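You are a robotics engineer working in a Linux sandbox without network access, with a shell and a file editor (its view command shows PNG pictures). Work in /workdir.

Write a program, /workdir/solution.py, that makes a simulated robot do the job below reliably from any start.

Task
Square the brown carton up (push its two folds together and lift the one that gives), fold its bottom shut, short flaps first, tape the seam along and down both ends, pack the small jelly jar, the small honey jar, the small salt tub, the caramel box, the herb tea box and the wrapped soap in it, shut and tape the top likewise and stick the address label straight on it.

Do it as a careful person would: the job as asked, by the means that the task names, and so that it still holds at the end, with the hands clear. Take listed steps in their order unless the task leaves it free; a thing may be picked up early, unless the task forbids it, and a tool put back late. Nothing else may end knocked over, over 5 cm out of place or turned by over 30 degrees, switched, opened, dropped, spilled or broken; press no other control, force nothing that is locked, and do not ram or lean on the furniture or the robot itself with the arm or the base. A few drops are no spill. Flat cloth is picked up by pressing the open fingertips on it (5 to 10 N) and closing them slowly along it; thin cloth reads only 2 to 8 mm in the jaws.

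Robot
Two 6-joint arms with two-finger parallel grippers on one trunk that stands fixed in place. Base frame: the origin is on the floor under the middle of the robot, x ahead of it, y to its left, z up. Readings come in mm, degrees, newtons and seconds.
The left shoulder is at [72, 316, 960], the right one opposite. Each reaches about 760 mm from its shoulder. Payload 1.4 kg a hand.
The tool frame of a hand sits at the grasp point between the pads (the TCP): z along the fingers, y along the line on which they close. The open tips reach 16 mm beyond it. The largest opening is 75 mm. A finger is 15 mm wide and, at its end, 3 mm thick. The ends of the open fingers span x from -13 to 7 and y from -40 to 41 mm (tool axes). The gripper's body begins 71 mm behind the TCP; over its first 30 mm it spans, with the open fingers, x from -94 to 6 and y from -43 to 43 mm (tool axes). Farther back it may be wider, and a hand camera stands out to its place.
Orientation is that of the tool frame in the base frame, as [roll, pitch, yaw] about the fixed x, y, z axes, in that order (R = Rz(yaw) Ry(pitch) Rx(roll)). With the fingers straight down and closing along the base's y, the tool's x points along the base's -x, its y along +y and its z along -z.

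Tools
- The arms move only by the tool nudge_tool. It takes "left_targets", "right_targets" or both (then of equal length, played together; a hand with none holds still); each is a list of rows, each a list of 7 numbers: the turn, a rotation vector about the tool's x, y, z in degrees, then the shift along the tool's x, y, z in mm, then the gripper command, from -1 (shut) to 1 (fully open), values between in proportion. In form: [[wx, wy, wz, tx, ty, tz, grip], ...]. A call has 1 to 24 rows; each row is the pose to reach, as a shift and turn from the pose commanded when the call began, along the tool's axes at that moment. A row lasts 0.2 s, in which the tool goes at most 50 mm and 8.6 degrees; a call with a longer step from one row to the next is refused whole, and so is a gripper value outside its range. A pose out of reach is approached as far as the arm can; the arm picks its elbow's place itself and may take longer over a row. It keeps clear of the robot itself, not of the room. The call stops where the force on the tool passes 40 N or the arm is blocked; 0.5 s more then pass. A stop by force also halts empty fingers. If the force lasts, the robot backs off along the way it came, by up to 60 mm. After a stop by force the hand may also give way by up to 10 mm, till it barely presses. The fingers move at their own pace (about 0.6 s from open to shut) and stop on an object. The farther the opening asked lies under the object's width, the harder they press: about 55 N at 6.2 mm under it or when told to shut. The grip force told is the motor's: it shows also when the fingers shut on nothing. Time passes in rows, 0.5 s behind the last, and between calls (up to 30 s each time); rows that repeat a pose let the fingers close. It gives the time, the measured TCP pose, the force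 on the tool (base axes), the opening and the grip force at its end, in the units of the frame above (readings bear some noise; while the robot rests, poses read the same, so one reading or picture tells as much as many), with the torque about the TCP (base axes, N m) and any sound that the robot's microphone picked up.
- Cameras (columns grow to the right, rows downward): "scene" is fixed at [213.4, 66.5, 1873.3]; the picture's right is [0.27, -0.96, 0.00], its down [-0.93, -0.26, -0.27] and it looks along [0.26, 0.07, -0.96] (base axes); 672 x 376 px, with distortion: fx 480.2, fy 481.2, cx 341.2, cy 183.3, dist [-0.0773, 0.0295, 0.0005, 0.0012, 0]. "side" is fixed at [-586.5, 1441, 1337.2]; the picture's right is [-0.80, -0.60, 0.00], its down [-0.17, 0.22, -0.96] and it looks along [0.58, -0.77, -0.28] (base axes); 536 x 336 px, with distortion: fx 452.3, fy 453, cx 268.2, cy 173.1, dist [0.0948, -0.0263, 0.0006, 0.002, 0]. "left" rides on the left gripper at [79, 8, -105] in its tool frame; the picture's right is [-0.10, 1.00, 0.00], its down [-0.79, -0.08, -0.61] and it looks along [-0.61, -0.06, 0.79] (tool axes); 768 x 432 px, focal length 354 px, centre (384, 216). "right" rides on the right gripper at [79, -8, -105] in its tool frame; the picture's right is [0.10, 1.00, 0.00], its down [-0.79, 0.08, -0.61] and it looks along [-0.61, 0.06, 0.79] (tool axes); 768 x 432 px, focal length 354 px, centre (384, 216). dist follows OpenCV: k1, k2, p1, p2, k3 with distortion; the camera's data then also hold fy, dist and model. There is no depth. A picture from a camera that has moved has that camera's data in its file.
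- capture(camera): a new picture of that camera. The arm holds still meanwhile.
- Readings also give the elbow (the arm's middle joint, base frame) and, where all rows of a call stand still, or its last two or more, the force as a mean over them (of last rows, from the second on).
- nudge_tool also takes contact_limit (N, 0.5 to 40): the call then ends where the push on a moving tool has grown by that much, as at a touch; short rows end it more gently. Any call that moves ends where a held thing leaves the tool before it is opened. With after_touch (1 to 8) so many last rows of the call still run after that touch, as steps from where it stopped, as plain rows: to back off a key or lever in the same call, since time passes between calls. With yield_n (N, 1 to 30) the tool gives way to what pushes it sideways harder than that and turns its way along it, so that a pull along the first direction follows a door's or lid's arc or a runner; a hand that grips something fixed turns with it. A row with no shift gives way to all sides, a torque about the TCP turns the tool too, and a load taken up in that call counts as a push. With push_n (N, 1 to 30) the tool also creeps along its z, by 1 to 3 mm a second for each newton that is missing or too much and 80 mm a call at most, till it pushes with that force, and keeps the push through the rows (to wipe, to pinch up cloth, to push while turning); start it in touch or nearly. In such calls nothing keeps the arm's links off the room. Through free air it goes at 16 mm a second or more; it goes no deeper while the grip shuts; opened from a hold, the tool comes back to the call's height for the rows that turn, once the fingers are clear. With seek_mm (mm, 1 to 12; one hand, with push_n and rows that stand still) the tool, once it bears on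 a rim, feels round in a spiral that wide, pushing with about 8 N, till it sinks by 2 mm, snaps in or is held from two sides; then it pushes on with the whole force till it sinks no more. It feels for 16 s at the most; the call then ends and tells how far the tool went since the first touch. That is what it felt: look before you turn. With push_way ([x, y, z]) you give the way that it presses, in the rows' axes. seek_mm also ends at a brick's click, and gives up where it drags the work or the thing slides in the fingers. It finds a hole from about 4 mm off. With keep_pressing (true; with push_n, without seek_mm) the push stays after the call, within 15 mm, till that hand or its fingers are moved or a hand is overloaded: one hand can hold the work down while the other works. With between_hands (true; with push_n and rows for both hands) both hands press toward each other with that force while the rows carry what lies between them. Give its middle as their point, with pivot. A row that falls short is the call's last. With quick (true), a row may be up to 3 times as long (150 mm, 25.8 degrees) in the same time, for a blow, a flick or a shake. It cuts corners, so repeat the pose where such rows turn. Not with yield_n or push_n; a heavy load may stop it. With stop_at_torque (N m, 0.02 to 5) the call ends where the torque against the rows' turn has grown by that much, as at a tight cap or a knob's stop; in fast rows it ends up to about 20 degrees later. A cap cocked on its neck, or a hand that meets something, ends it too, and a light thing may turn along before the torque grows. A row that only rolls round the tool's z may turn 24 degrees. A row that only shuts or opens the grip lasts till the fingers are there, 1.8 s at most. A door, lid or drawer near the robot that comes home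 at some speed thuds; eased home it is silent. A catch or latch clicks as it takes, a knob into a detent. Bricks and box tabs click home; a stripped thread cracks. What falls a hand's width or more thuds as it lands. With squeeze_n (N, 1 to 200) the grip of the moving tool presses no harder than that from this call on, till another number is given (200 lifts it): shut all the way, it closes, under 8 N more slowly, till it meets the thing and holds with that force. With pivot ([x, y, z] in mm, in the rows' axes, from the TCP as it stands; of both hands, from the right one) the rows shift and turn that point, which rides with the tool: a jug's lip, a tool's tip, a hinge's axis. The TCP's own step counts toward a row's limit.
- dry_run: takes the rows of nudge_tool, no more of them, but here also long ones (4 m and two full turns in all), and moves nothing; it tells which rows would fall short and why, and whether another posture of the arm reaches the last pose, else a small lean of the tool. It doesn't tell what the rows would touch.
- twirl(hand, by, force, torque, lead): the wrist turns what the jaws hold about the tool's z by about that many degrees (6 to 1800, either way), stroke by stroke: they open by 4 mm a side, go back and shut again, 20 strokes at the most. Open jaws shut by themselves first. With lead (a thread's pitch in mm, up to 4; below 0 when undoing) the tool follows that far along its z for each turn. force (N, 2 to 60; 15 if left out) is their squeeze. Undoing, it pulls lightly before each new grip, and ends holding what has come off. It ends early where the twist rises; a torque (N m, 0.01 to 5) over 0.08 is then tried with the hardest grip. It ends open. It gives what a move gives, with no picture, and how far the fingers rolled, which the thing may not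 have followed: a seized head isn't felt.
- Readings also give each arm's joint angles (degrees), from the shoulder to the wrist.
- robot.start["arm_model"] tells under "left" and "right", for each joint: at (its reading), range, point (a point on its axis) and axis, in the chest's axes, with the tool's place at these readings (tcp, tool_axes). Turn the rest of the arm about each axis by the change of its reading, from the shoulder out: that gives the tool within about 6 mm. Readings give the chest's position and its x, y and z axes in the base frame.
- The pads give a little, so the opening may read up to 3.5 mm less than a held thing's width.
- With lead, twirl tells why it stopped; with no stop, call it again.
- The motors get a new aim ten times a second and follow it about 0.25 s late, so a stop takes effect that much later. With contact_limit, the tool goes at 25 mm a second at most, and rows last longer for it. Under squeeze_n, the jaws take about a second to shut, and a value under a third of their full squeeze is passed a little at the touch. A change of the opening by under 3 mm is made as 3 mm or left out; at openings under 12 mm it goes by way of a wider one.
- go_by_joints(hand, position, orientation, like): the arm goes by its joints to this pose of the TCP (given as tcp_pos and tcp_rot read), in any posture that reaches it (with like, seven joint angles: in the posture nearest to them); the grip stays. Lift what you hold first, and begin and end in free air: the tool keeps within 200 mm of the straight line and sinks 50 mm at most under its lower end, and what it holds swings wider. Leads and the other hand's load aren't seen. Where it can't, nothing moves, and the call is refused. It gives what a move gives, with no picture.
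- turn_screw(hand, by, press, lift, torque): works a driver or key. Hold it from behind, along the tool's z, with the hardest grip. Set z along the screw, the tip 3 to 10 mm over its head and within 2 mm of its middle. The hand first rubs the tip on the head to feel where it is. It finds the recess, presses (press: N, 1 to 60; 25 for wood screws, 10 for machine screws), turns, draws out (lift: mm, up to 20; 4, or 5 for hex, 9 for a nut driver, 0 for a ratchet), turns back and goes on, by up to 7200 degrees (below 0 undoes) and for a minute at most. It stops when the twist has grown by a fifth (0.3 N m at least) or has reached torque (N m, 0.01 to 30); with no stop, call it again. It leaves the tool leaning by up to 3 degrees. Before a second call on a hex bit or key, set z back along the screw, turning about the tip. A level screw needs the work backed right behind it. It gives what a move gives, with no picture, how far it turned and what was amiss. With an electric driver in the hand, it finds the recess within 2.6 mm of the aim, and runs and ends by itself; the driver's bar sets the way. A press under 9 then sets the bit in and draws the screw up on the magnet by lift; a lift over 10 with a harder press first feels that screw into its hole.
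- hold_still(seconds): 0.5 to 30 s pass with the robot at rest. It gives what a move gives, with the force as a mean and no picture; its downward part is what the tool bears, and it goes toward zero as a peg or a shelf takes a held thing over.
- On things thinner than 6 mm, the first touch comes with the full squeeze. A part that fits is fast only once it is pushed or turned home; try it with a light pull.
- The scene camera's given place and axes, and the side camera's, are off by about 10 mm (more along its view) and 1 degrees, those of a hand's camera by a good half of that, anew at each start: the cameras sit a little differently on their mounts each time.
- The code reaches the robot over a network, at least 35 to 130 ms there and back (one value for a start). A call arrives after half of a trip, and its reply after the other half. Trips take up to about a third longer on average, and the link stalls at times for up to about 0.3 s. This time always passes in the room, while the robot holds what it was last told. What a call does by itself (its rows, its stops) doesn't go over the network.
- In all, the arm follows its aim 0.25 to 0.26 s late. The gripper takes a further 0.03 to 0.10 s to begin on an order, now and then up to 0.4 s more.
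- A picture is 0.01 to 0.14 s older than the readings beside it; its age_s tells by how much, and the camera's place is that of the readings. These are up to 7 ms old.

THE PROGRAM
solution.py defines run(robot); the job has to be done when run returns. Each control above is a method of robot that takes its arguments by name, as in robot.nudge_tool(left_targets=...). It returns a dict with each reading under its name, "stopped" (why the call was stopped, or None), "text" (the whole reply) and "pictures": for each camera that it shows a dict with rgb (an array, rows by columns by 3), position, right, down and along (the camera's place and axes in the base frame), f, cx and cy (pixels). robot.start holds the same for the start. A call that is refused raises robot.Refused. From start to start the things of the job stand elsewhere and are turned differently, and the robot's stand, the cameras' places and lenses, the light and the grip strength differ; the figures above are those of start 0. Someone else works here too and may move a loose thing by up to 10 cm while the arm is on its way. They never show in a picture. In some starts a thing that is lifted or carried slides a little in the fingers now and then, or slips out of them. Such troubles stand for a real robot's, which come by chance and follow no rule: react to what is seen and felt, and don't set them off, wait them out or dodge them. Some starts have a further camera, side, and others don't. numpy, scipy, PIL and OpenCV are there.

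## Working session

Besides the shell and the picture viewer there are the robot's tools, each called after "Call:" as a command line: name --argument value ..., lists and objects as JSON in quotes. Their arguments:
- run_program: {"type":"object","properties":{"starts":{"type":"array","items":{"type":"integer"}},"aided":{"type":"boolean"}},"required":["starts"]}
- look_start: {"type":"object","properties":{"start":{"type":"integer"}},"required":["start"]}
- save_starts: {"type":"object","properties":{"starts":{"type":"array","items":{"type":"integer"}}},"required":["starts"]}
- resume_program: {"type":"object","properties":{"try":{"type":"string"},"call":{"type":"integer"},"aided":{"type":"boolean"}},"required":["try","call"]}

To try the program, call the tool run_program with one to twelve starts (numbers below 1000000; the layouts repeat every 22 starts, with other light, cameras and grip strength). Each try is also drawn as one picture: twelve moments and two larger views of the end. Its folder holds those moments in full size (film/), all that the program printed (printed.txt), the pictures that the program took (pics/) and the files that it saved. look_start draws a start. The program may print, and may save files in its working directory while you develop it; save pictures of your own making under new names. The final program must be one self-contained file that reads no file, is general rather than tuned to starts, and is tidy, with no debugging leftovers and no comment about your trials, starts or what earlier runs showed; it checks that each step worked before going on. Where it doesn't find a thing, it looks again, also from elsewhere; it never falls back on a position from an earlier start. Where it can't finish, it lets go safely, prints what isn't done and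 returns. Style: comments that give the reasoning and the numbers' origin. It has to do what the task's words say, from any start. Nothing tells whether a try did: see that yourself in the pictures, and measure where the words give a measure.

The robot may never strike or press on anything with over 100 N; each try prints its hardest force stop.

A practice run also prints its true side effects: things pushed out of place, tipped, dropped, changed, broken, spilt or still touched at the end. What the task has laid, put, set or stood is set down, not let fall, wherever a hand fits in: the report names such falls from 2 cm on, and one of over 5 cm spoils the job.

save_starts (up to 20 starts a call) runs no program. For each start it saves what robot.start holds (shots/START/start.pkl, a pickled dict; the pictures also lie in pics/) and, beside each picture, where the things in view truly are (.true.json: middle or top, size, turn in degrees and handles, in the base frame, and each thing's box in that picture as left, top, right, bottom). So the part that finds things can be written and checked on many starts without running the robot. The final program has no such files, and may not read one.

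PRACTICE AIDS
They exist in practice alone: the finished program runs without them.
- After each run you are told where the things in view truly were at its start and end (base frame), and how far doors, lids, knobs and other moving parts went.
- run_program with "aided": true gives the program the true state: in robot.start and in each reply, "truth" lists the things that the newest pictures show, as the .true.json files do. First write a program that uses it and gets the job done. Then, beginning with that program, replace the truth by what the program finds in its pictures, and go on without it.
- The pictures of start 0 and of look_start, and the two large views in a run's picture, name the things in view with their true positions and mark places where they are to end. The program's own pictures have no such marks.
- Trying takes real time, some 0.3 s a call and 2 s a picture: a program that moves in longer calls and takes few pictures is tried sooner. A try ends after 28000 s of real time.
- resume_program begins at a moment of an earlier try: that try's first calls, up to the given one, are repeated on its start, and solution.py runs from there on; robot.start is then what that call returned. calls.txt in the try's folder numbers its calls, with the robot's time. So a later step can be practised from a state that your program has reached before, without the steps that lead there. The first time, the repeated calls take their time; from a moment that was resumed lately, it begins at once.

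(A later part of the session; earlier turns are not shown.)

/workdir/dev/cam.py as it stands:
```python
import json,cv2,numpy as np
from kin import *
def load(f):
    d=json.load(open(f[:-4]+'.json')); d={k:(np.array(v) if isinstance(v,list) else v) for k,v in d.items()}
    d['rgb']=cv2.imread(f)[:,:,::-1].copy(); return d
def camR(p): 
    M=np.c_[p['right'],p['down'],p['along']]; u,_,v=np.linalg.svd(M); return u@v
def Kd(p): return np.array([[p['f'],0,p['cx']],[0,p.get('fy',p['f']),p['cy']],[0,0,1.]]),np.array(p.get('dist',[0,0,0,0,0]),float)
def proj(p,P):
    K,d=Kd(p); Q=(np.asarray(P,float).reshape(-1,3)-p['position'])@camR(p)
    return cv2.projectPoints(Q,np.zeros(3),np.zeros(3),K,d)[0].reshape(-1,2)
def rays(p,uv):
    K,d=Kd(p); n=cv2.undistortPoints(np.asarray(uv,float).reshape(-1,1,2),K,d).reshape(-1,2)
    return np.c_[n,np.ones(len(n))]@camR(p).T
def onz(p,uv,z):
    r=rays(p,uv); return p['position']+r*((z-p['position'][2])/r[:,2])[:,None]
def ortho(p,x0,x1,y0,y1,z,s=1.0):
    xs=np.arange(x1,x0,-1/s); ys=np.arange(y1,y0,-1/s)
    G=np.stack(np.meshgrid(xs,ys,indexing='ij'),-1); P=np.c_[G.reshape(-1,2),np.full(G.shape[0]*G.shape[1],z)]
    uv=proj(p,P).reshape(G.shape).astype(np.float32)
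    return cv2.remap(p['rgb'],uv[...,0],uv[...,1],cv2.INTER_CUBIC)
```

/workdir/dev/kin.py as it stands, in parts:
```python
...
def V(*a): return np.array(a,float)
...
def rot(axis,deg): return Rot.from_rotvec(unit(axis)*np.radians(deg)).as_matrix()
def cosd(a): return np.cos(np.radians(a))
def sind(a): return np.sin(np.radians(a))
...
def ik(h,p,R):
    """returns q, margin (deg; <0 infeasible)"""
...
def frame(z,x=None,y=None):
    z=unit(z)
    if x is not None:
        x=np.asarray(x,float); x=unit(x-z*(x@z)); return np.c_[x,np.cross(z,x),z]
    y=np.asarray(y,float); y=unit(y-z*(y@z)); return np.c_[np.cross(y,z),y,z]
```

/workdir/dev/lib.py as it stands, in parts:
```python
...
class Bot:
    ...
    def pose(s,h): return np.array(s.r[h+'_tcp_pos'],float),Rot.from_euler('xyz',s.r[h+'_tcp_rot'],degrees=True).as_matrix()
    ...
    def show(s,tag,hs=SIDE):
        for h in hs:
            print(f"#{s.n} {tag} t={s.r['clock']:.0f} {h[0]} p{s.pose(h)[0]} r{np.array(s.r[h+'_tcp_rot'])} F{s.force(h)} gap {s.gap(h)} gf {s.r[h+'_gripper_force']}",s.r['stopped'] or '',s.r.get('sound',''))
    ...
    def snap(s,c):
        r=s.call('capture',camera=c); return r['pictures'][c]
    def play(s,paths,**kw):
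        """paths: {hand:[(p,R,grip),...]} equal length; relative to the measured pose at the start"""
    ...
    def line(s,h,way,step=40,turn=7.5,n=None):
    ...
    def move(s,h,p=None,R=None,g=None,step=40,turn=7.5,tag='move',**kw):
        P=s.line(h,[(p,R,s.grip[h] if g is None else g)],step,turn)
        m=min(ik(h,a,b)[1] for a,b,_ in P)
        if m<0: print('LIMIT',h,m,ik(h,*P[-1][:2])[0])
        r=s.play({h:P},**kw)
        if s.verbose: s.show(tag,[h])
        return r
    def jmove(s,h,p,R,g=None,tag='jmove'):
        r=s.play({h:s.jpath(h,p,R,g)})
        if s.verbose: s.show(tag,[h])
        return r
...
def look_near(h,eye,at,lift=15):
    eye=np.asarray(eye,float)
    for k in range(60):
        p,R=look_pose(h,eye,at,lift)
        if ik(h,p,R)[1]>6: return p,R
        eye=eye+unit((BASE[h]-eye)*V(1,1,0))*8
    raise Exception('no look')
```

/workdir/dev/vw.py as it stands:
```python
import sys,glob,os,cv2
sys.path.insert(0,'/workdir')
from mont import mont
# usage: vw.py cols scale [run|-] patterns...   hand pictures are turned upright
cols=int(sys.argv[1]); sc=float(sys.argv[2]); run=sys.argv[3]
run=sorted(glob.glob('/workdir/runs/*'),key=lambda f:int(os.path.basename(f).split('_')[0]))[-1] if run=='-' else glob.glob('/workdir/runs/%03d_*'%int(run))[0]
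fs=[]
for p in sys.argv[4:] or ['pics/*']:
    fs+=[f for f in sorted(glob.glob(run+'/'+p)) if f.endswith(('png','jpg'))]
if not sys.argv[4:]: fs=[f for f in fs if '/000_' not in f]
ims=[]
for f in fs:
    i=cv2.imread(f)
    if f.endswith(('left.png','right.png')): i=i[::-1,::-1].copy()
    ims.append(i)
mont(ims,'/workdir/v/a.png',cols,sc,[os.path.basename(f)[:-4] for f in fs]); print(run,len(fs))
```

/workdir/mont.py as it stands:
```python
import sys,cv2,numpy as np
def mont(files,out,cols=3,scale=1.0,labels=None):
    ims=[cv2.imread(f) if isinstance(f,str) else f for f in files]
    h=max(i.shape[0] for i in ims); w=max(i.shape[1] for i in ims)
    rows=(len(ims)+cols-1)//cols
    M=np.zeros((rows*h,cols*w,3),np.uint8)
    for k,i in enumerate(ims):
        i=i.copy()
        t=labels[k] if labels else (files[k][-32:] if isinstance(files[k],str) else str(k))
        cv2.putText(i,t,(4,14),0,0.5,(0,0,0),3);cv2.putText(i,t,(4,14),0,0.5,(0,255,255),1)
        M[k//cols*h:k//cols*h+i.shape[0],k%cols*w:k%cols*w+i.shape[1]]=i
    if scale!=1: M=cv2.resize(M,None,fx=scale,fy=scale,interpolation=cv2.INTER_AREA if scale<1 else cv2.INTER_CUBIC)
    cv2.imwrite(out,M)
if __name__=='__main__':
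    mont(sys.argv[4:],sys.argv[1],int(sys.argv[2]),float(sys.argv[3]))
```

View /workdir/v/a.png

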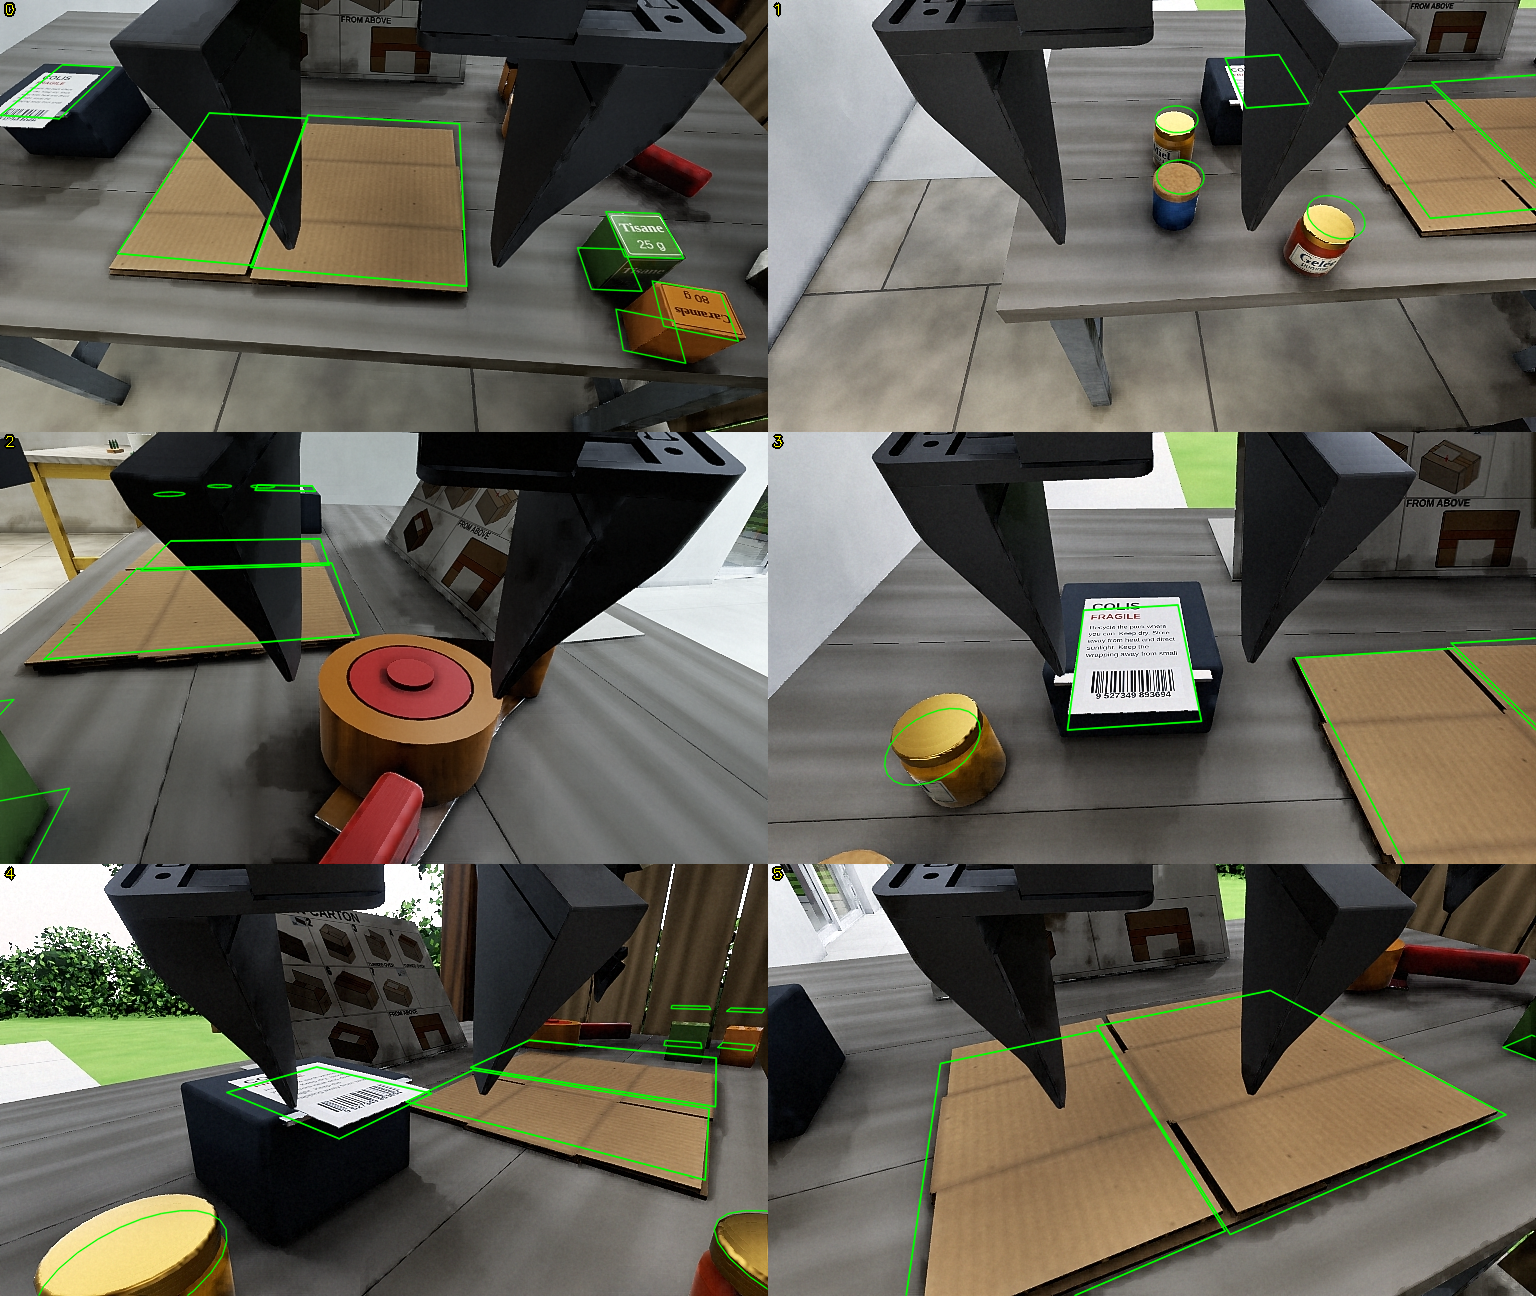

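```bash
cd /workdir/dev; python3 - <<'E'
from cam import *
import sys; sys.path.insert(0,'/workdir')
from mont import mont
ims=[]
for f,z in [('004_start0/pics/000_scene',775),('004_start0/pics/002_right',775),('004_start0/pics/002_right',722)]:
    p=load('/workdir/runs/'+f+'.png'); im=ortho(p,450,770,-420,-100,z,2)[:,:,::-1].copy()
    for x in range(450,770,50): cv2.line(im,(0,(770-x)*2),(640,(770-x)*2),(0,255,0),1); cv2.putText(im,str(x),(2,(770-x)*2-2),0,.4,(0,255,255))
    for y in range(-400,-100,50): cv2.line(im,((-100-y)*2,0),((-100-y)*2,640),(0,255,0),1); cv2.putText(im,str(y),((-100-y)*2+2,630),0,.4,(0,255,255))
    ims.append(im)
mont(ims,'/workdir/v/a.png',3)
E
```

```text
(no output)
```

View /workdir/v/a.png

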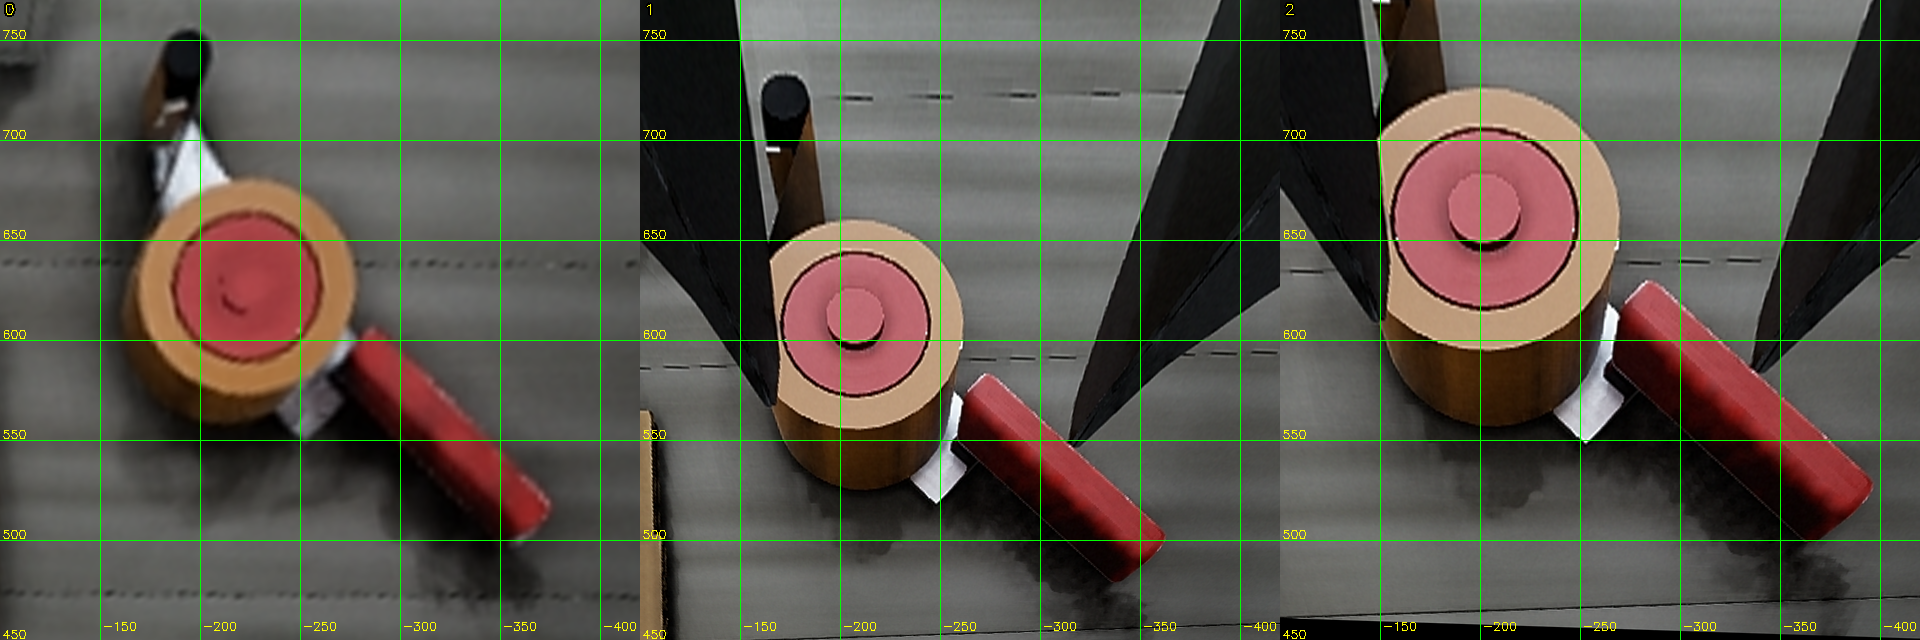

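```bash
cd /workdir/dev; cat > s1.py <<'E'
from kin import *
def toolR(gam): # tool axes in gun frame
    return np.c_[V(-cosd(gam),0,-sind(gam)),Y,V(sind(gam),0,-cosd(gam))]
def gunR(D,al):
    u=-D*cosd(al)-Z*sind(al); v=-D*sind(al)+Z*cosd(al); return np.c_[u,v,np.cross(u,v)]
ROLLER=V(235,-33,0)
if __name__=='__main__':
  for gam in (30,45,55):
    grip=V(45,0,-8)
    res=[]
    for az in range(0,360,15):
      D=V(cosd(az),sind(az),0); best=(-99,)
      for cx in range(380,560,40):
        for cy in range(-120,161,40):
          m=99
          for top in (829,905):
            c=V(cx,cy,top)
            for s,dz,al in [(-124,-45,125),(-124,5,115),(-100,12,90),(0,12,75),(110,12,60),(124,0,50),(124,-50,45),(124,-50,25)]:
              G=gunR(D,al); p=c+D*s+Z*dz+G@(grip-ROLLER)
              m=min(m,ik('right',p,G@toolR(gam))[1])
          best=max(best,(round(float(m)),cx,cy))
      if best[0]>-5: res.append((az,best))
    print(gam,res)
E
python3 s1.py
```

```text
30 []
45 []
55 []
```

```bash
cd /workdir/dev; cat > s2.py <<'E'
from s1 import *
for gam in (0,30,45,55):
  grip=V(45,0,-8); print('gam',gam)
  for az in range(0,360,30):
      D=V(cosd(az),sind(az),0); out=[]
      for al in (15,30,45,60,75,90,105,120,135,150):
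        best=-99
        for cx in range(380,560,40):
          for cy in range(-200,161,40):
              G=gunR(D,al); p=V(cx,cy,840)+G@(grip-ROLLER)
              best=max(best,ik('right',p,G@toolR(gam))[1])
        out.append(int(best))
      if max(out)>0: print(az,out)
E
python3 s2.py
```

```text
gam 0
60 [12, -2, -17, -31, -46, -42, -34, -25, -16, -2]
90 [12, -1, -17, -31, -47, -62, -47, -32, -17, -1]
120 [12, -1, -17, -31, -47, -62, -47, -32, -17, -1]
150 [12, -2, -17, -31, -47, -62, -47, -32, -17, -1]
180 [12, -1, -17, -30, -37, -43, -47, -32, -17, -2]
210 [7, -2, -17, -31, -46, -60, -46, -31, -17, -17]
gam 30
30 [-99, -67, -55, -28, -10, 15, 27, 27, 27, 21]
60 [-54, -24, 0, 8, 18, 24, 27, 27, 27, 27]
90 [-7, -10, -15, -12, -8, -9, -7, -3, 1, 9]
120 [8, -7, -20, -30, -38, -44, -37, -28, -18, -4]
150 [12, 6, -1, -6, -7, -6, -3, 0, 5, -1]
180 [17, 25, 25, 26, 27, 22, 12, 2, -34, -78]
210 [27, 27, 27, 27, 27, -1, -40, -73, -99, -99]
240 [5, 12, 6, -27, -46, -55, -68, -99, -99, -99]
gam 45
0 [-99, -99, -99, -54, -40, -20, -7, 8, 24, 21]
30 [-99, -99, -55, -35, -11, 10, 33, 39, 35, 28]
60 [-60, -48, -19, 2, 11, 21, 31, 38, 36, 34]
90 [-13, -3, -6, -6, -5, -2, -3, -1, 2, 8]
150 [11, 4, -1, -5, -5, -1, 2, 5, -3, -11]
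180 [17, 27, 37, 39, 28, 19, 6, -26, -75, -99]
210 [31, 35, 36, 38, 27, -7, -42, -87, -99, -99]
240 [13, 21, 29, 4, -29, -46, -67, -99, -99, -99]
gam 55
0 [-99, -99, -99, -61, -37, -14, 0, 20, 33, 25]
30 [-99, -99, -73, -45, -12, 8, 30, 45, 42, 32]
60 [-85, -53, -32, -6, 7, 18, 30, 40, 41, 33]
90 [-32, -7, -7, -5, -5, -1, -2, -2, 0, 6]
150 [9, 1, -4, -6, -5, -2, 3, 1, -6, -19]
180 [16, 22, 32, 35, 26, 16, 0, -44, -96, -99]
210 [30, 38, 43, 41, 25, -9, -41, -94, -99, -99]
240 [23, 30, 38, 17, -16, -40, -63, -99, -99, -99]
```

```bash
cd /workdir; cat >> dev/lib.py <<'E'
def toolR(gam): return np.c_[V(-cosd(gam),0,-sind(gam)),Y,V(sind(gam),0,-cosd(gam))]
def gunR(D,al):
    u=-D*cosd(al)-Z*sind(al); v=-D*sind(al)+Z*cosd(al); return np.c_[u,v,np.cross(u,v)]
ROLLER=V(235,-33,0)
def hold(b,h,g,n=4,**kw):
    p,R=b.pose(h); r=b.play({h:[(p,R,g)]*n},**kw)
    if b.verbose: b.show('grip',[h])
    return r
def tr(b,*keys):
    for t in b.r.get('truth',[]):
        if any(k in t['name'] for k in keys):
            n=t['name'].replace('brown carton','c').replace(' flap','').replace('bottom','B').replace('top','T')
            print('  ',n,t['now'] if 'now' in t else (t.get('centre',t.get('top')),t.get('yaw'),t.get('tilt')),end=';')
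    print()
E
cat > solution.py <<'E'
import sys; sys.path.insert(0,'/workdir/dev')
from lib import *
def run(robot):
    b=Bot(robot); h='right'
    G=rot(Z,45); H=V(545,-319,749); gam=35; R=G@toolR(gam); grip=V(45,0,-12)
    p=H+G@grip
    b.jmove(h,p+Z*110,R); b.move(h,p+Z*45,R); b.snap(h)
    b.move(h,p-Z*15,R,step=10,contact_limit=8)
    b.move(h,b.pose(h)[0]+Z*4)
    b.snap(h)
    hold(b,h,-1,6); b.snap(h); tr(b,'gun')
    b.move(h,b.pose(h)[0]+Z*150,step=20); b.snap(h); tr(b,'gun')
    D=V(cosd(190),sind(190),0)
    G=gunR(D,45); b.jmove(h,V(520,60,850)+G@(grip-ROLLER),G@toolR(gam)); b.snap(h); tr(b,'gun')
    p,R=look_near('left',[380,300,900],[450,50,900],20); b.jmove('left',p,R); b.snap('left'); b.snap('scene'); b.snap('side'); tr(b,'gun')
E
```

```text
(no output)
```

Call:
run_program --starts '[0]' --aided true

```text
start 0: the program ran to its end; ended at 21 s after 16 calls; force stops 0; side effects: parcel gun is still touched; picture: runs/006_start0/film.png
truly, at the start (base frame, mm): brown carton middle [485.0, 175.0, 722.0], turned -90.0 degrees; small jelly jar middle [340.0, 425.0, 751.0], turned -107.0 degrees; brown carton inside top [440.0, 175.0, 798.0], turned -90.0 degrees; small honey jar middle [504.0, 555.0, 751.0], turned -140.0 degrees; small salt tub middle [410.0, 564.0, 750.0], turned 30.0 degrees; caramel box middle [331.0, -255.0, 750.0], turned 83.0 degrees; herb tea box middle [400.0, -237.0, 752.0], turned -87.0 degrees; wrapped soap middle [400.0, -404.0, 737.0], turned -46.0 degrees; address label middle [555.0, 435.0, 795.0], turned -90.0 degrees; brown carton back bottom flap middle [396.0, 25.0, 731.0], turned to 0.0 degrees (shut 90.0, open 0.0); brown carton back wall middle [485.0, 25.0, 731.0], turned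 to 178.0 degrees (shut 90.0, open 0.0); brown carton front bottom flap middle [396.0, 175.0, 722.0], turned to 0.0 degrees (shut 90.0, open 0.0); brown carton left bottom flap middle [400.0, 210.0, 728.0], turned to 0.0 degrees (shut 90.0, open 0.0); brown carton back top flap middle [574.0, 25.0, 731.0], turned to 0.0 degrees (shut 90.0, open 0.0); brown carton left wall middle [485.0, 210.0, 728.0], turned to 2.0 degrees (shut 90.0, open 0.0); brown carton front top flap middle [574.0, 175.0, 722.0], turned to 0.0 degrees (shut 90.0, open 0.0)
truly, at the end (base frame, mm): brown carton middle [485.0, 175.0, 722.0], turned -90.0 degrees; small jelly jar middle [340.0, 425.0, 751.0], turned -107.0 degrees; brown carton inside top [440.0, 175.0, 798.0], turned -90.0 degrees; small honey jar middle [504.0, 555.0, 751.0], turned -140.0 degrees; small salt tub middle [410.0, 564.0, 750.0], turned 30.0 degrees; caramel box middle [331.0, -255.0, 750.0], turned 83.0 degrees; herb tea box middle [400.0, -237.0, 752.0], turned -87.0 degrees; wrapped soap middle [400.0, -404.0, 737.0], turned -46.0 degrees; address label middle [555.0, 435.0, 795.0], turned -90.0 degrees; red tape gun middle [452.0, 38.0, 968.0], turned 4.0 degrees; brown carton left bottom flap middle [400.0, 210.0, 728.0], turned to 0.0 degrees (shut 90.0, open 0.0); brown carton front bottom flap middle [396.0, 175.0, 722.0], turned to 0.0 degrees (shut 90.0, open 0.0); brown carton left wall middle [485.0, 210.0, 728.0], turned to 2.0 degrees (shut 90.0, open 0.0); brown carton back bottom flap middle [396.0, 25.0, 731.0], turned to 0.0 degrees (shut 90.0, open 0.0); brown carton left top flap middle [570.0, 210.0, 728.0], turned to 0.0 degrees (shut 90.0, open 0.0); brown carton back wall middle [485.0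, 25.0, 731.0], turned to 178.0 degrees (shut 90.0, open 0.0)
truly, parts that move: brown carton back bottom flap turns from 90 (shut) to 0 (open) degrees: 0 at the start, 0 to 0 on the way, 0 at the end; brown carton back wall turns from 90 (shut) to 0 (open) degrees: 178 at the start, 178 to 178 on the way, 178 at the end; brown carton front bottom flap turns from 90 (shut) to 0 (open) degrees: 0 at the start, 0 to 0 on the way, 0 at the end; brown carton left bottom flap turns from 90 (shut) to 0 (open) degrees: 0 at the start, 0 to 0 on the way, 0 at the end; brown carton back top flap turns from 90 (shut) to 0 (open) degrees: 0 at the start, 0 to 0 on the way, 0 at the end; brown carton left wall turns from 90 (shut) to 0 (open) degrees: 2 at the start, 2 to 2 on the way, 2 at the end; brown carton front top flap turns from 90 (shut) to 0 (open) degrees: 0 at the start, 0 to 0 on the way, 0 at the end; brown carton right top flap turns from 90 (shut) to 0 (open) degrees: -0 at the start, -0 to -0 on the way, -0 at the end
#1 jmove t=3 r p[ 571.4 -287.3  850.2] r[ 179.9   34.3 -135.4] F[-3.2  0.9  1.6] gap 75.0 gf 0.0  
#2 move t=4 r p[ 583.3 -287.6  785.8] r[-179.1   35.8 -134.7] F[1.  0.9 2.6] gap 75.0 gf 0.0  
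#4 move t=7 r p[ 578.5 -284.8  735.8] r[ 179.9   35.3 -134.7] F[-0.7  0.2 -0.2] gap 75.0 gf 0.1 stopped in row 7 (right hand): the force on the tool changed by as much as was asked; the commanded pose now lies on the row's line, as far along as the tool got 
#5 move t=8 r p[ 576.9 -286.1  735.4] r[ 179.4   35.  -135.1] F[-4.6  1.7  0.9] gap 75.0 gf 0.1  
#7 grip t=10 r p[ 576.7 -285.8  736.4] r[ 179.3   34.7 -135. ] F[ 1.9 -0.6 -0.8] gap 21.8 gf 55.0  
   red tape gun ([598.0, -240.0, 749.0], 44.0, 0);
#9 move t=13 r p[ 559.7 -288.5  856.1] r[ 175.8   30.  -137.3] F[ 3.8 -0.4 -6. ] gap 21.8 gf 54.8  
   red tape gun ([582.0, -243.0, 864.0], 44.0, 5);
#11 jmove t=17 r p[407.6  45.  992.8] r[124.7 -34.6 141.6] F[ 4.1  1.9 -3.9] gap 21.8 gf 54.8  
   red tape gun ([453.0, 38.0, 968.0], 4.0, 86);
#13 jmove t=20 l p[412.7 182.4 942.6] r[-178.4   71.9  107.8] F[ 0.1 -0.3  0.6] gap 75.0 gf 0.0  
   red tape gun ([452.0, 38.0, 968.0], 4.0, 86);
```

```bash
cd /workdir; python3 dev/vw.py 3 0.85 -
```

```text
/workdir/runs/006_start0 8
```

View /workdir/v/a.png

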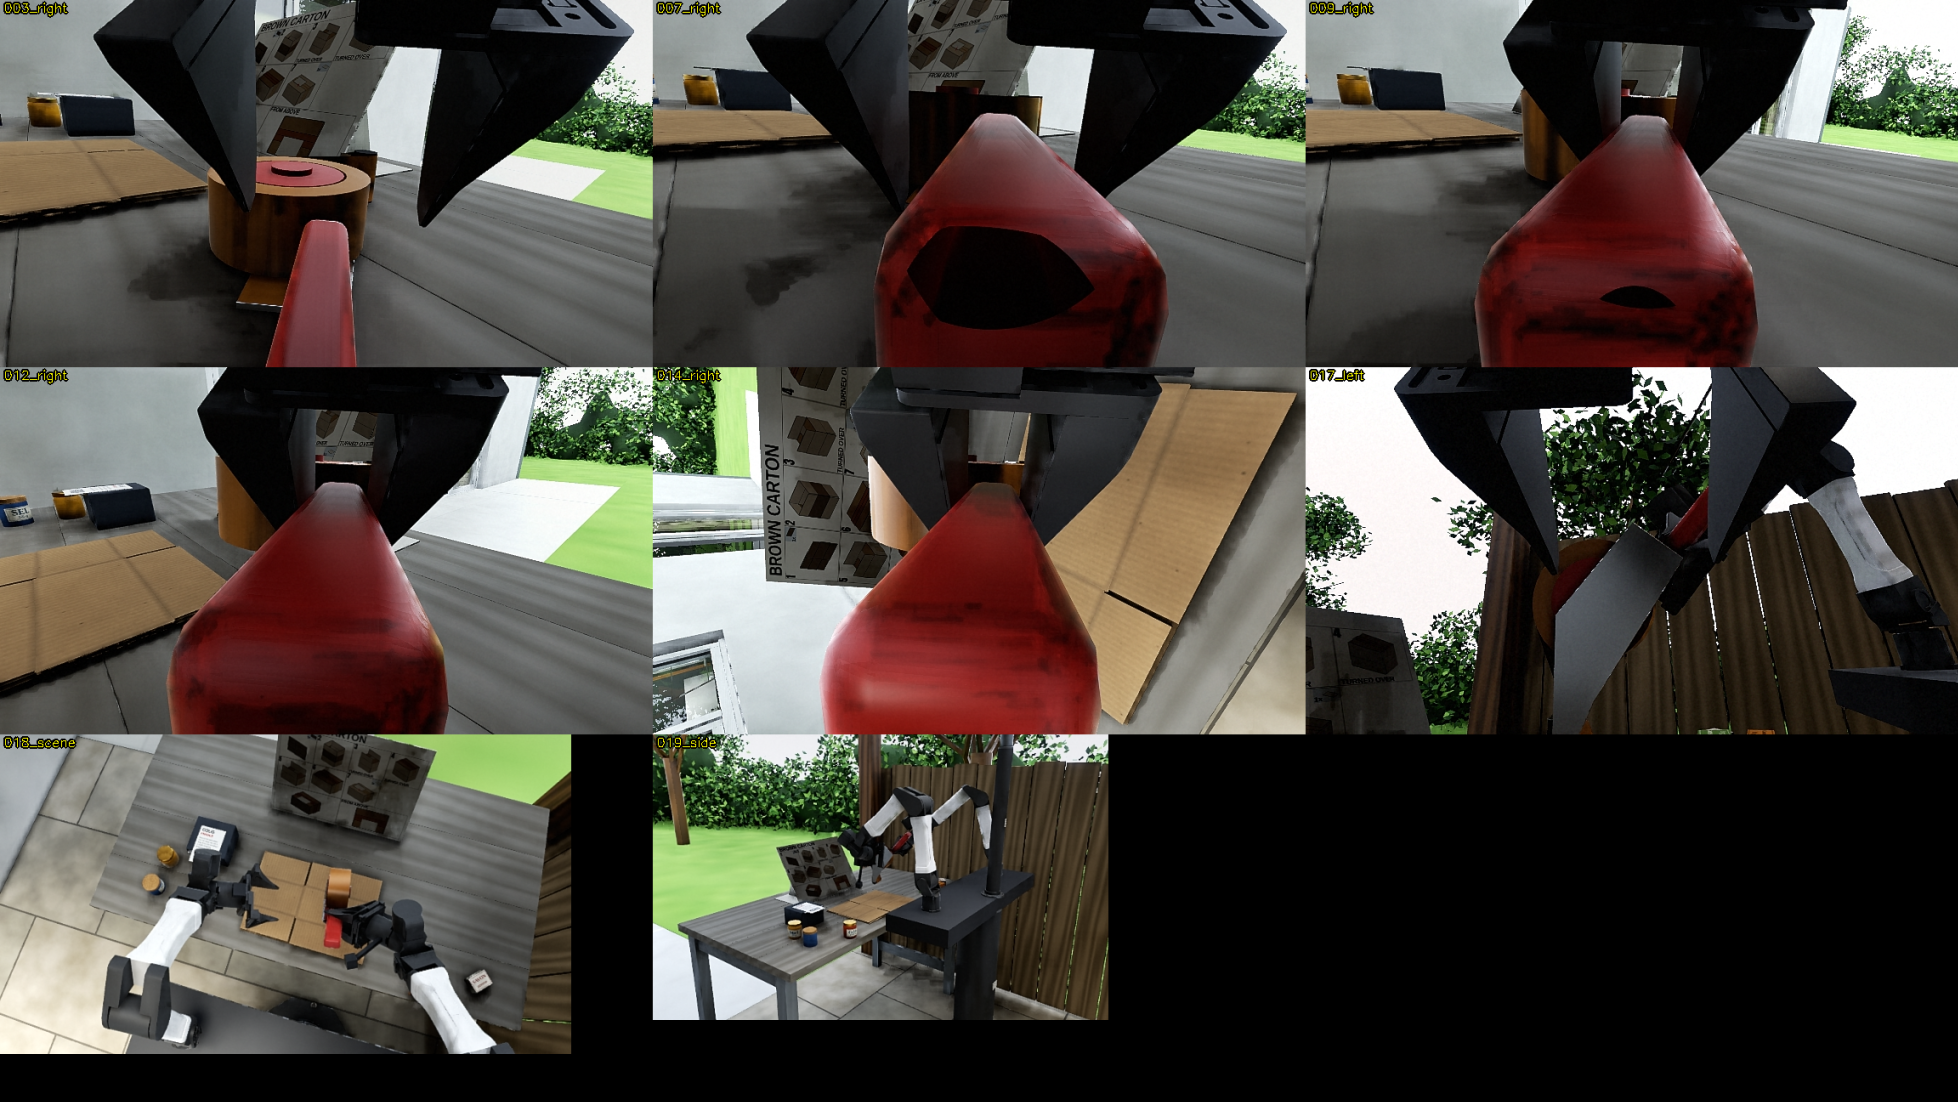

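```bash
cd /workdir; cat >> dev/lib.py <<'E'
def settle(b,h,p,R,n=2,tol=3):
    v=b.verbose; b.verbose=False
    for i in range(n):
        if np.linalg.norm(b.pose(h)[0]-p)<tol: break
        b.move(h,p,R)
    b.verbose=v
    if v: b.show('settled',[h])
E
cat > solution.py <<'E'
import sys; sys.path.insert(0,'/workdir/dev')
from lib import *
def run(robot):
    b=Bot(robot); h='right'; gam=35; grip=V(42,0,-10)
    RL=frame(V(0.1,-0.55,-0.8),y=X)
    b.jmove('left',V(470,190,800),RL,1); b.move('left',V(470,190,715),RL,step=10,contact_limit=6); b.move('left',b.pose('left')[0]-Z*15)
    D=V(cosd(190),sind(190),0); G=gunR(D,45); R=G@toolR(gam); off=G@(grip-ROLLER)
    settle(b,h,V(560,40,790)+off,R,3); b.snap('left')
    b.move(h,V(560,40,700)+off,R,step=10,contact_limit=3); b.snap('left'); tr(b,'gun')
    b.move(h,b.pose(h)[0]-Z*40); b.snap('left');tr(b,'gun')
    for i in range(3):
        b.move(h,b.pose(h)[0]+D*40,step=10); b.snap('left');tr(b,'gun')
    b.move(h,b.pose(h)[0]+Z*100,step=10); b.snap('left');tr(b,'gun')
    b.snap('scene')
    print(robot.dry_run(right_targets=[[0,0,0,0,0,10,-1]])['text'])
E
```

```text
(no output)
```

Call:
resume_program --try "runs/006_start0" --call 16 --aided true

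```text
start 0: the program ran to its end; ended at 40 s after 21 calls; force stops 0; side effects: parcel left bottom is still touched; parcel gun is still touched; picture: runs/007_start0/film.png
truly, at the start (base frame, mm): brown carton middle [485.0, 175.0, 722.0], turned -90.0 degrees; small jelly jar middle [340.0, 425.0, 751.0], turned -107.0 degrees; brown carton inside top [440.0, 175.0, 798.0], turned -90.0 degrees; small honey jar middle [504.0, 555.0, 751.0], turned -140.0 degrees; small salt tub middle [410.0, 564.0, 750.0], turned 30.0 degrees; caramel box middle [331.0, -255.0, 750.0], turned 83.0 degrees; herb tea box middle [400.0, -237.0, 752.0], turned -87.0 degrees; wrapped soap middle [400.0, -404.0, 737.0], turned -46.0 degrees; address label middle [555.0, 435.0, 795.0], turned -90.0 degrees; brown carton back bottom flap middle [396.0, 25.0, 731.0], turned to 0.0 degrees (shut 90.0, open 0.0); brown carton back wall middle [485.0, 25.0, 731.0], turned to 178.0 degrees (shut 90.0, open 0.0); brown carton front bottom flap middle [396.0, 175.0, 722.0], turned to 0.0 degrees (shut 90.0, open 0.0); brown carton left bottom flap middle [400.0, 210.0, 728.0], turned to 0.0 degrees (shut 90.0, open 0.0); brown carton back top flap middle [574.0, 25.0, 731.0], turned to 0.0 degrees (shut 90.0, open 0.0); brown carton left wall middle [485.0, 210.0, 728.0], turned to 2.0 degrees (shut 90.0, open 0.0); brown carton front top flap middle [574.0, 175.0, 722.0], turned to 0.0 degrees (shut 90.0, open 0.0)
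truly, at the end (base frame, mm): brown carton middle [485.0, 175.0, 722.0], turned -90.0 degrees; small jelly jar middle [340.0, 425.0, 751.0], turned -107.0 degrees; brown carton inside top [440.0, 175.0, 798.0], turned -90.0 degrees; small honey jar middle [504.0, 555.0, 751.0], turned -140.0 degrees; small salt tub middle [410.0, 564.0, 750.0], turned 30.0 degrees; caramel box middle [331.0, -255.0, 750.0], turned 83.0 degrees; herb tea box middle [400.0, -237.0, 752.0], turned -87.0 degrees; wrapped soap middle [400.0, -404.0, 737.0], turned -46.0 degrees; address label middle [555.0, 435.0, 795.0], turned -90.0 degrees; brown carton left wall middle [485.0, 210.0, 728.0], turned to 2.0 degrees (shut 90.0, open 0.0); brown carton left bottom flap middle [400.0, 210.0, 728.0], turned to 0.4 degrees (shut 90.0, open 0.0); brown carton front bottom flap middle [396.0, 175.0, 722.0], turned to 0.0 degrees (shut 90.0, open 0.0); red tape gun middle [367.0, -5.0, 941.0], turned 4.0 degrees; brown carton left top flap middle [570.0, 210.0, 728.0], turned to 0.0 degrees (shut 90.0, open 0.0); brown carton front top flap middle [574.0, 175.0, 722.0], turned to 0.0 degrees (shut 90.0, open 0.0); brown carton back wall middle [485.0, 25.0, 731.0], turned to 178.0 degrees (shut 90.0, open 0.0)
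truly, parts that move: brown carton back bottom flap turns from 90 (shut) to 0 (open) degrees: 0 at the start, 0 to 0 on the way, 0 at the end; brown carton back wall turns from 90 (shut) to 0 (open) degrees: 178 at the start, 178 to 178 on the way, 178 at the end; brown carton front bottom flap turns from 90 (shut) to 0 (open) degrees: 0 at the start, 0 to 0 on the way, 0 at the end; brown carton left bottom flap turns from 90 (shut) to 0 (open) degrees: 0 at the start, 0 to 0.4 on the way, 0.4 at the end; brown carton back top flap turns from 90 (shut) to 0 (open) degrees: 0 at the start, 0 to 0 on the way, 0 at the end; brown carton left wall turns from 90 (shut) to 0 (open) degrees: 2 at the start, 2 to 2 on the way, 2 at the end; brown carton front top flap turns from 90 (shut) to 0 (open) degrees: 0 at the start, 0 to 0 on the way, 0 at the end; brown carton left top flap turns from 90 (shut) to 0 (open) degrees: 0 at the start, 0 to 0 on the way, 0 at the end
#1 jmove t=22 l p[463.6 186.2 804.5] r[172.9  35.5  89.1] F[-5.8  1.4  1. ] gap 75.0 gf 0.1  
#2 move t=26 l p[465.9 187.5 749.6] r[174.9  34.8  90.1] F[ 2.2 -1.3  1.8] gap 75.0 gf 0.0 stopped in row 7 (left hand): the force on the tool changed by as much as was asked; the commanded pose now lies on the row's line, as far along as the tool got 
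#3 move t=27 l p[465.6 187.  748.5] r[174.9  34.8  90.1] F[-4.8  1.3  8.3] gap 75.0 gf 0.0  
#6 settled t=30 r p[447.2  30.3 944.8] r[120.1 -35.6 145.3] F[ 4.2  1.5 -4.6] gap 21.8 gf 55.2  
#8 move t=31 r p[441.   25.7 922.1] r[126.4 -37.7 140.3] F[-0.3 -0.3 -1.8] gap 21.8 gf 54.6 stopped in row 2 (right hand): the force on the tool changed by as much as was asked; the commanded pose now lies on the row's line, as far along as the tool got 
   red tape gun ([484.0, 20.0, 896.0], 5.0, 88);
#10 move t=32 r p[450.4  30.5 901.6] r[120.7 -35.3 144.3] F[-3.2 -0.8  1.6] gap 21.8 gf 55.2  
   red tape gun ([495.0, 26.0, 881.0], 8.0, 89);
#12 move t=34 r p[417.4  22.3 899.5] r[119.5 -34.6 145.6] F[ 4.8  1.4 -1.8] gap 21.8 gf 54.6  
   red tape gun ([464.0, 17.0, 880.0], 9.0, 89);
#14 move t=35 r p[375.2  15.4 899.5] r[119.8 -34.5 145.6] F[ 2.9 -1.2 -2.6] gap 21.8 gf 54.9  
   red tape gun ([422.0, 10.0, 880.0], 8.0, 89);
#16 move t=37 r p[335.1  10.3 899.6] r[120.  -34.5 145.4] F[ 5.   1.  -4.4] gap 21.8 gf 55.0  
   red tape gun ([382.0, 5.0, 880.0], 8.0, 89);
#18 move t=40 r p[324.3   2.3 968.5] r[129.  -38.1 139. ] F[-1.4 -0.3 -6.4] gap 21.8 gf 55.4  
   red tape gun ([367.0, -5.0, 941.0], 4.0, 87);
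every row is in reach
```

```bash
cd /workdir; python3 dev/vw.py 3 0.85 -
```

```text
/workdir/runs/007_start0 9
```

View /workdir/v/a.png

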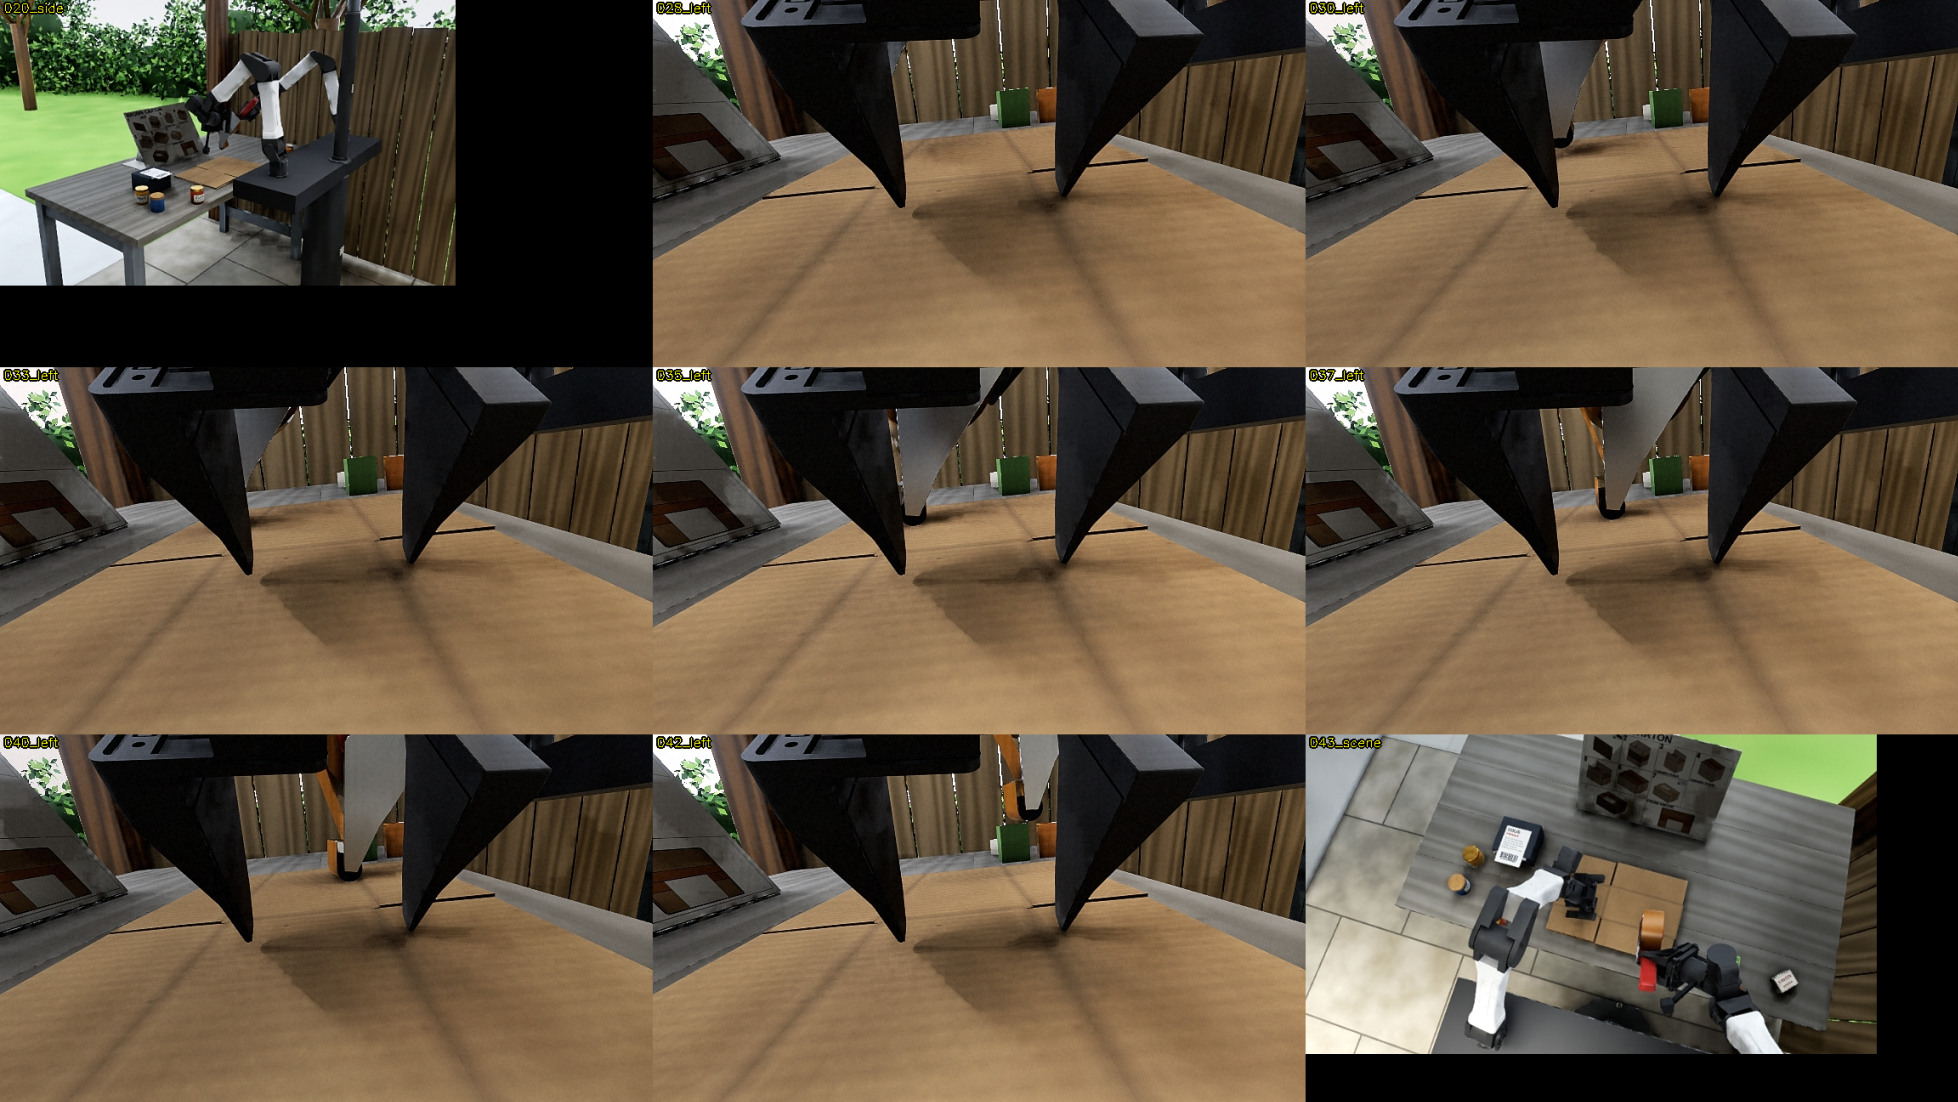

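```bash
cd /workdir; cat > solution.py <<'E'
import sys; sys.path.insert(0,'/workdir/dev')
from lib import *
def run(robot):
    b=Bot(robot); h='right'; gam=35; grip=V(42,0,-10)
    p,R=look_near('left',[440,440,900],[470,210,730],20); b.move('left',b.pose('left')[0]+V(0,100,50)); b.jmove('left',p+V(0,30,20),R,-1)
    D=V(cosd(180),sind(180),0); G=gunR(D,55); R=G@toolR(gam); off=G@(grip-ROLLER)
    settle(b,h,V(510,210,790)+off,R,3); b.snap('left')
    b.move(h,V(510,210,700)+off,R,step=10); tr(b,'gun')
    b.move(h,b.pose(h)[0]-Z*40); b.snap('left');tr(b,'gun')
    b.move(h,b.pose(h)[0]-Z*30); tr(b,'gun')
    for i in range(2):
        b.move(h,b.pose(h)[0]+D*40,step=10); b.snap('left');tr(b,'gun','carton inside')
    b.move(h,b.pose(h)[0]+Z*160,step=10); b.snap('left');tr(b,'gun','carton inside')
    b.snap('scene')
E
```

```text
(no output)
```

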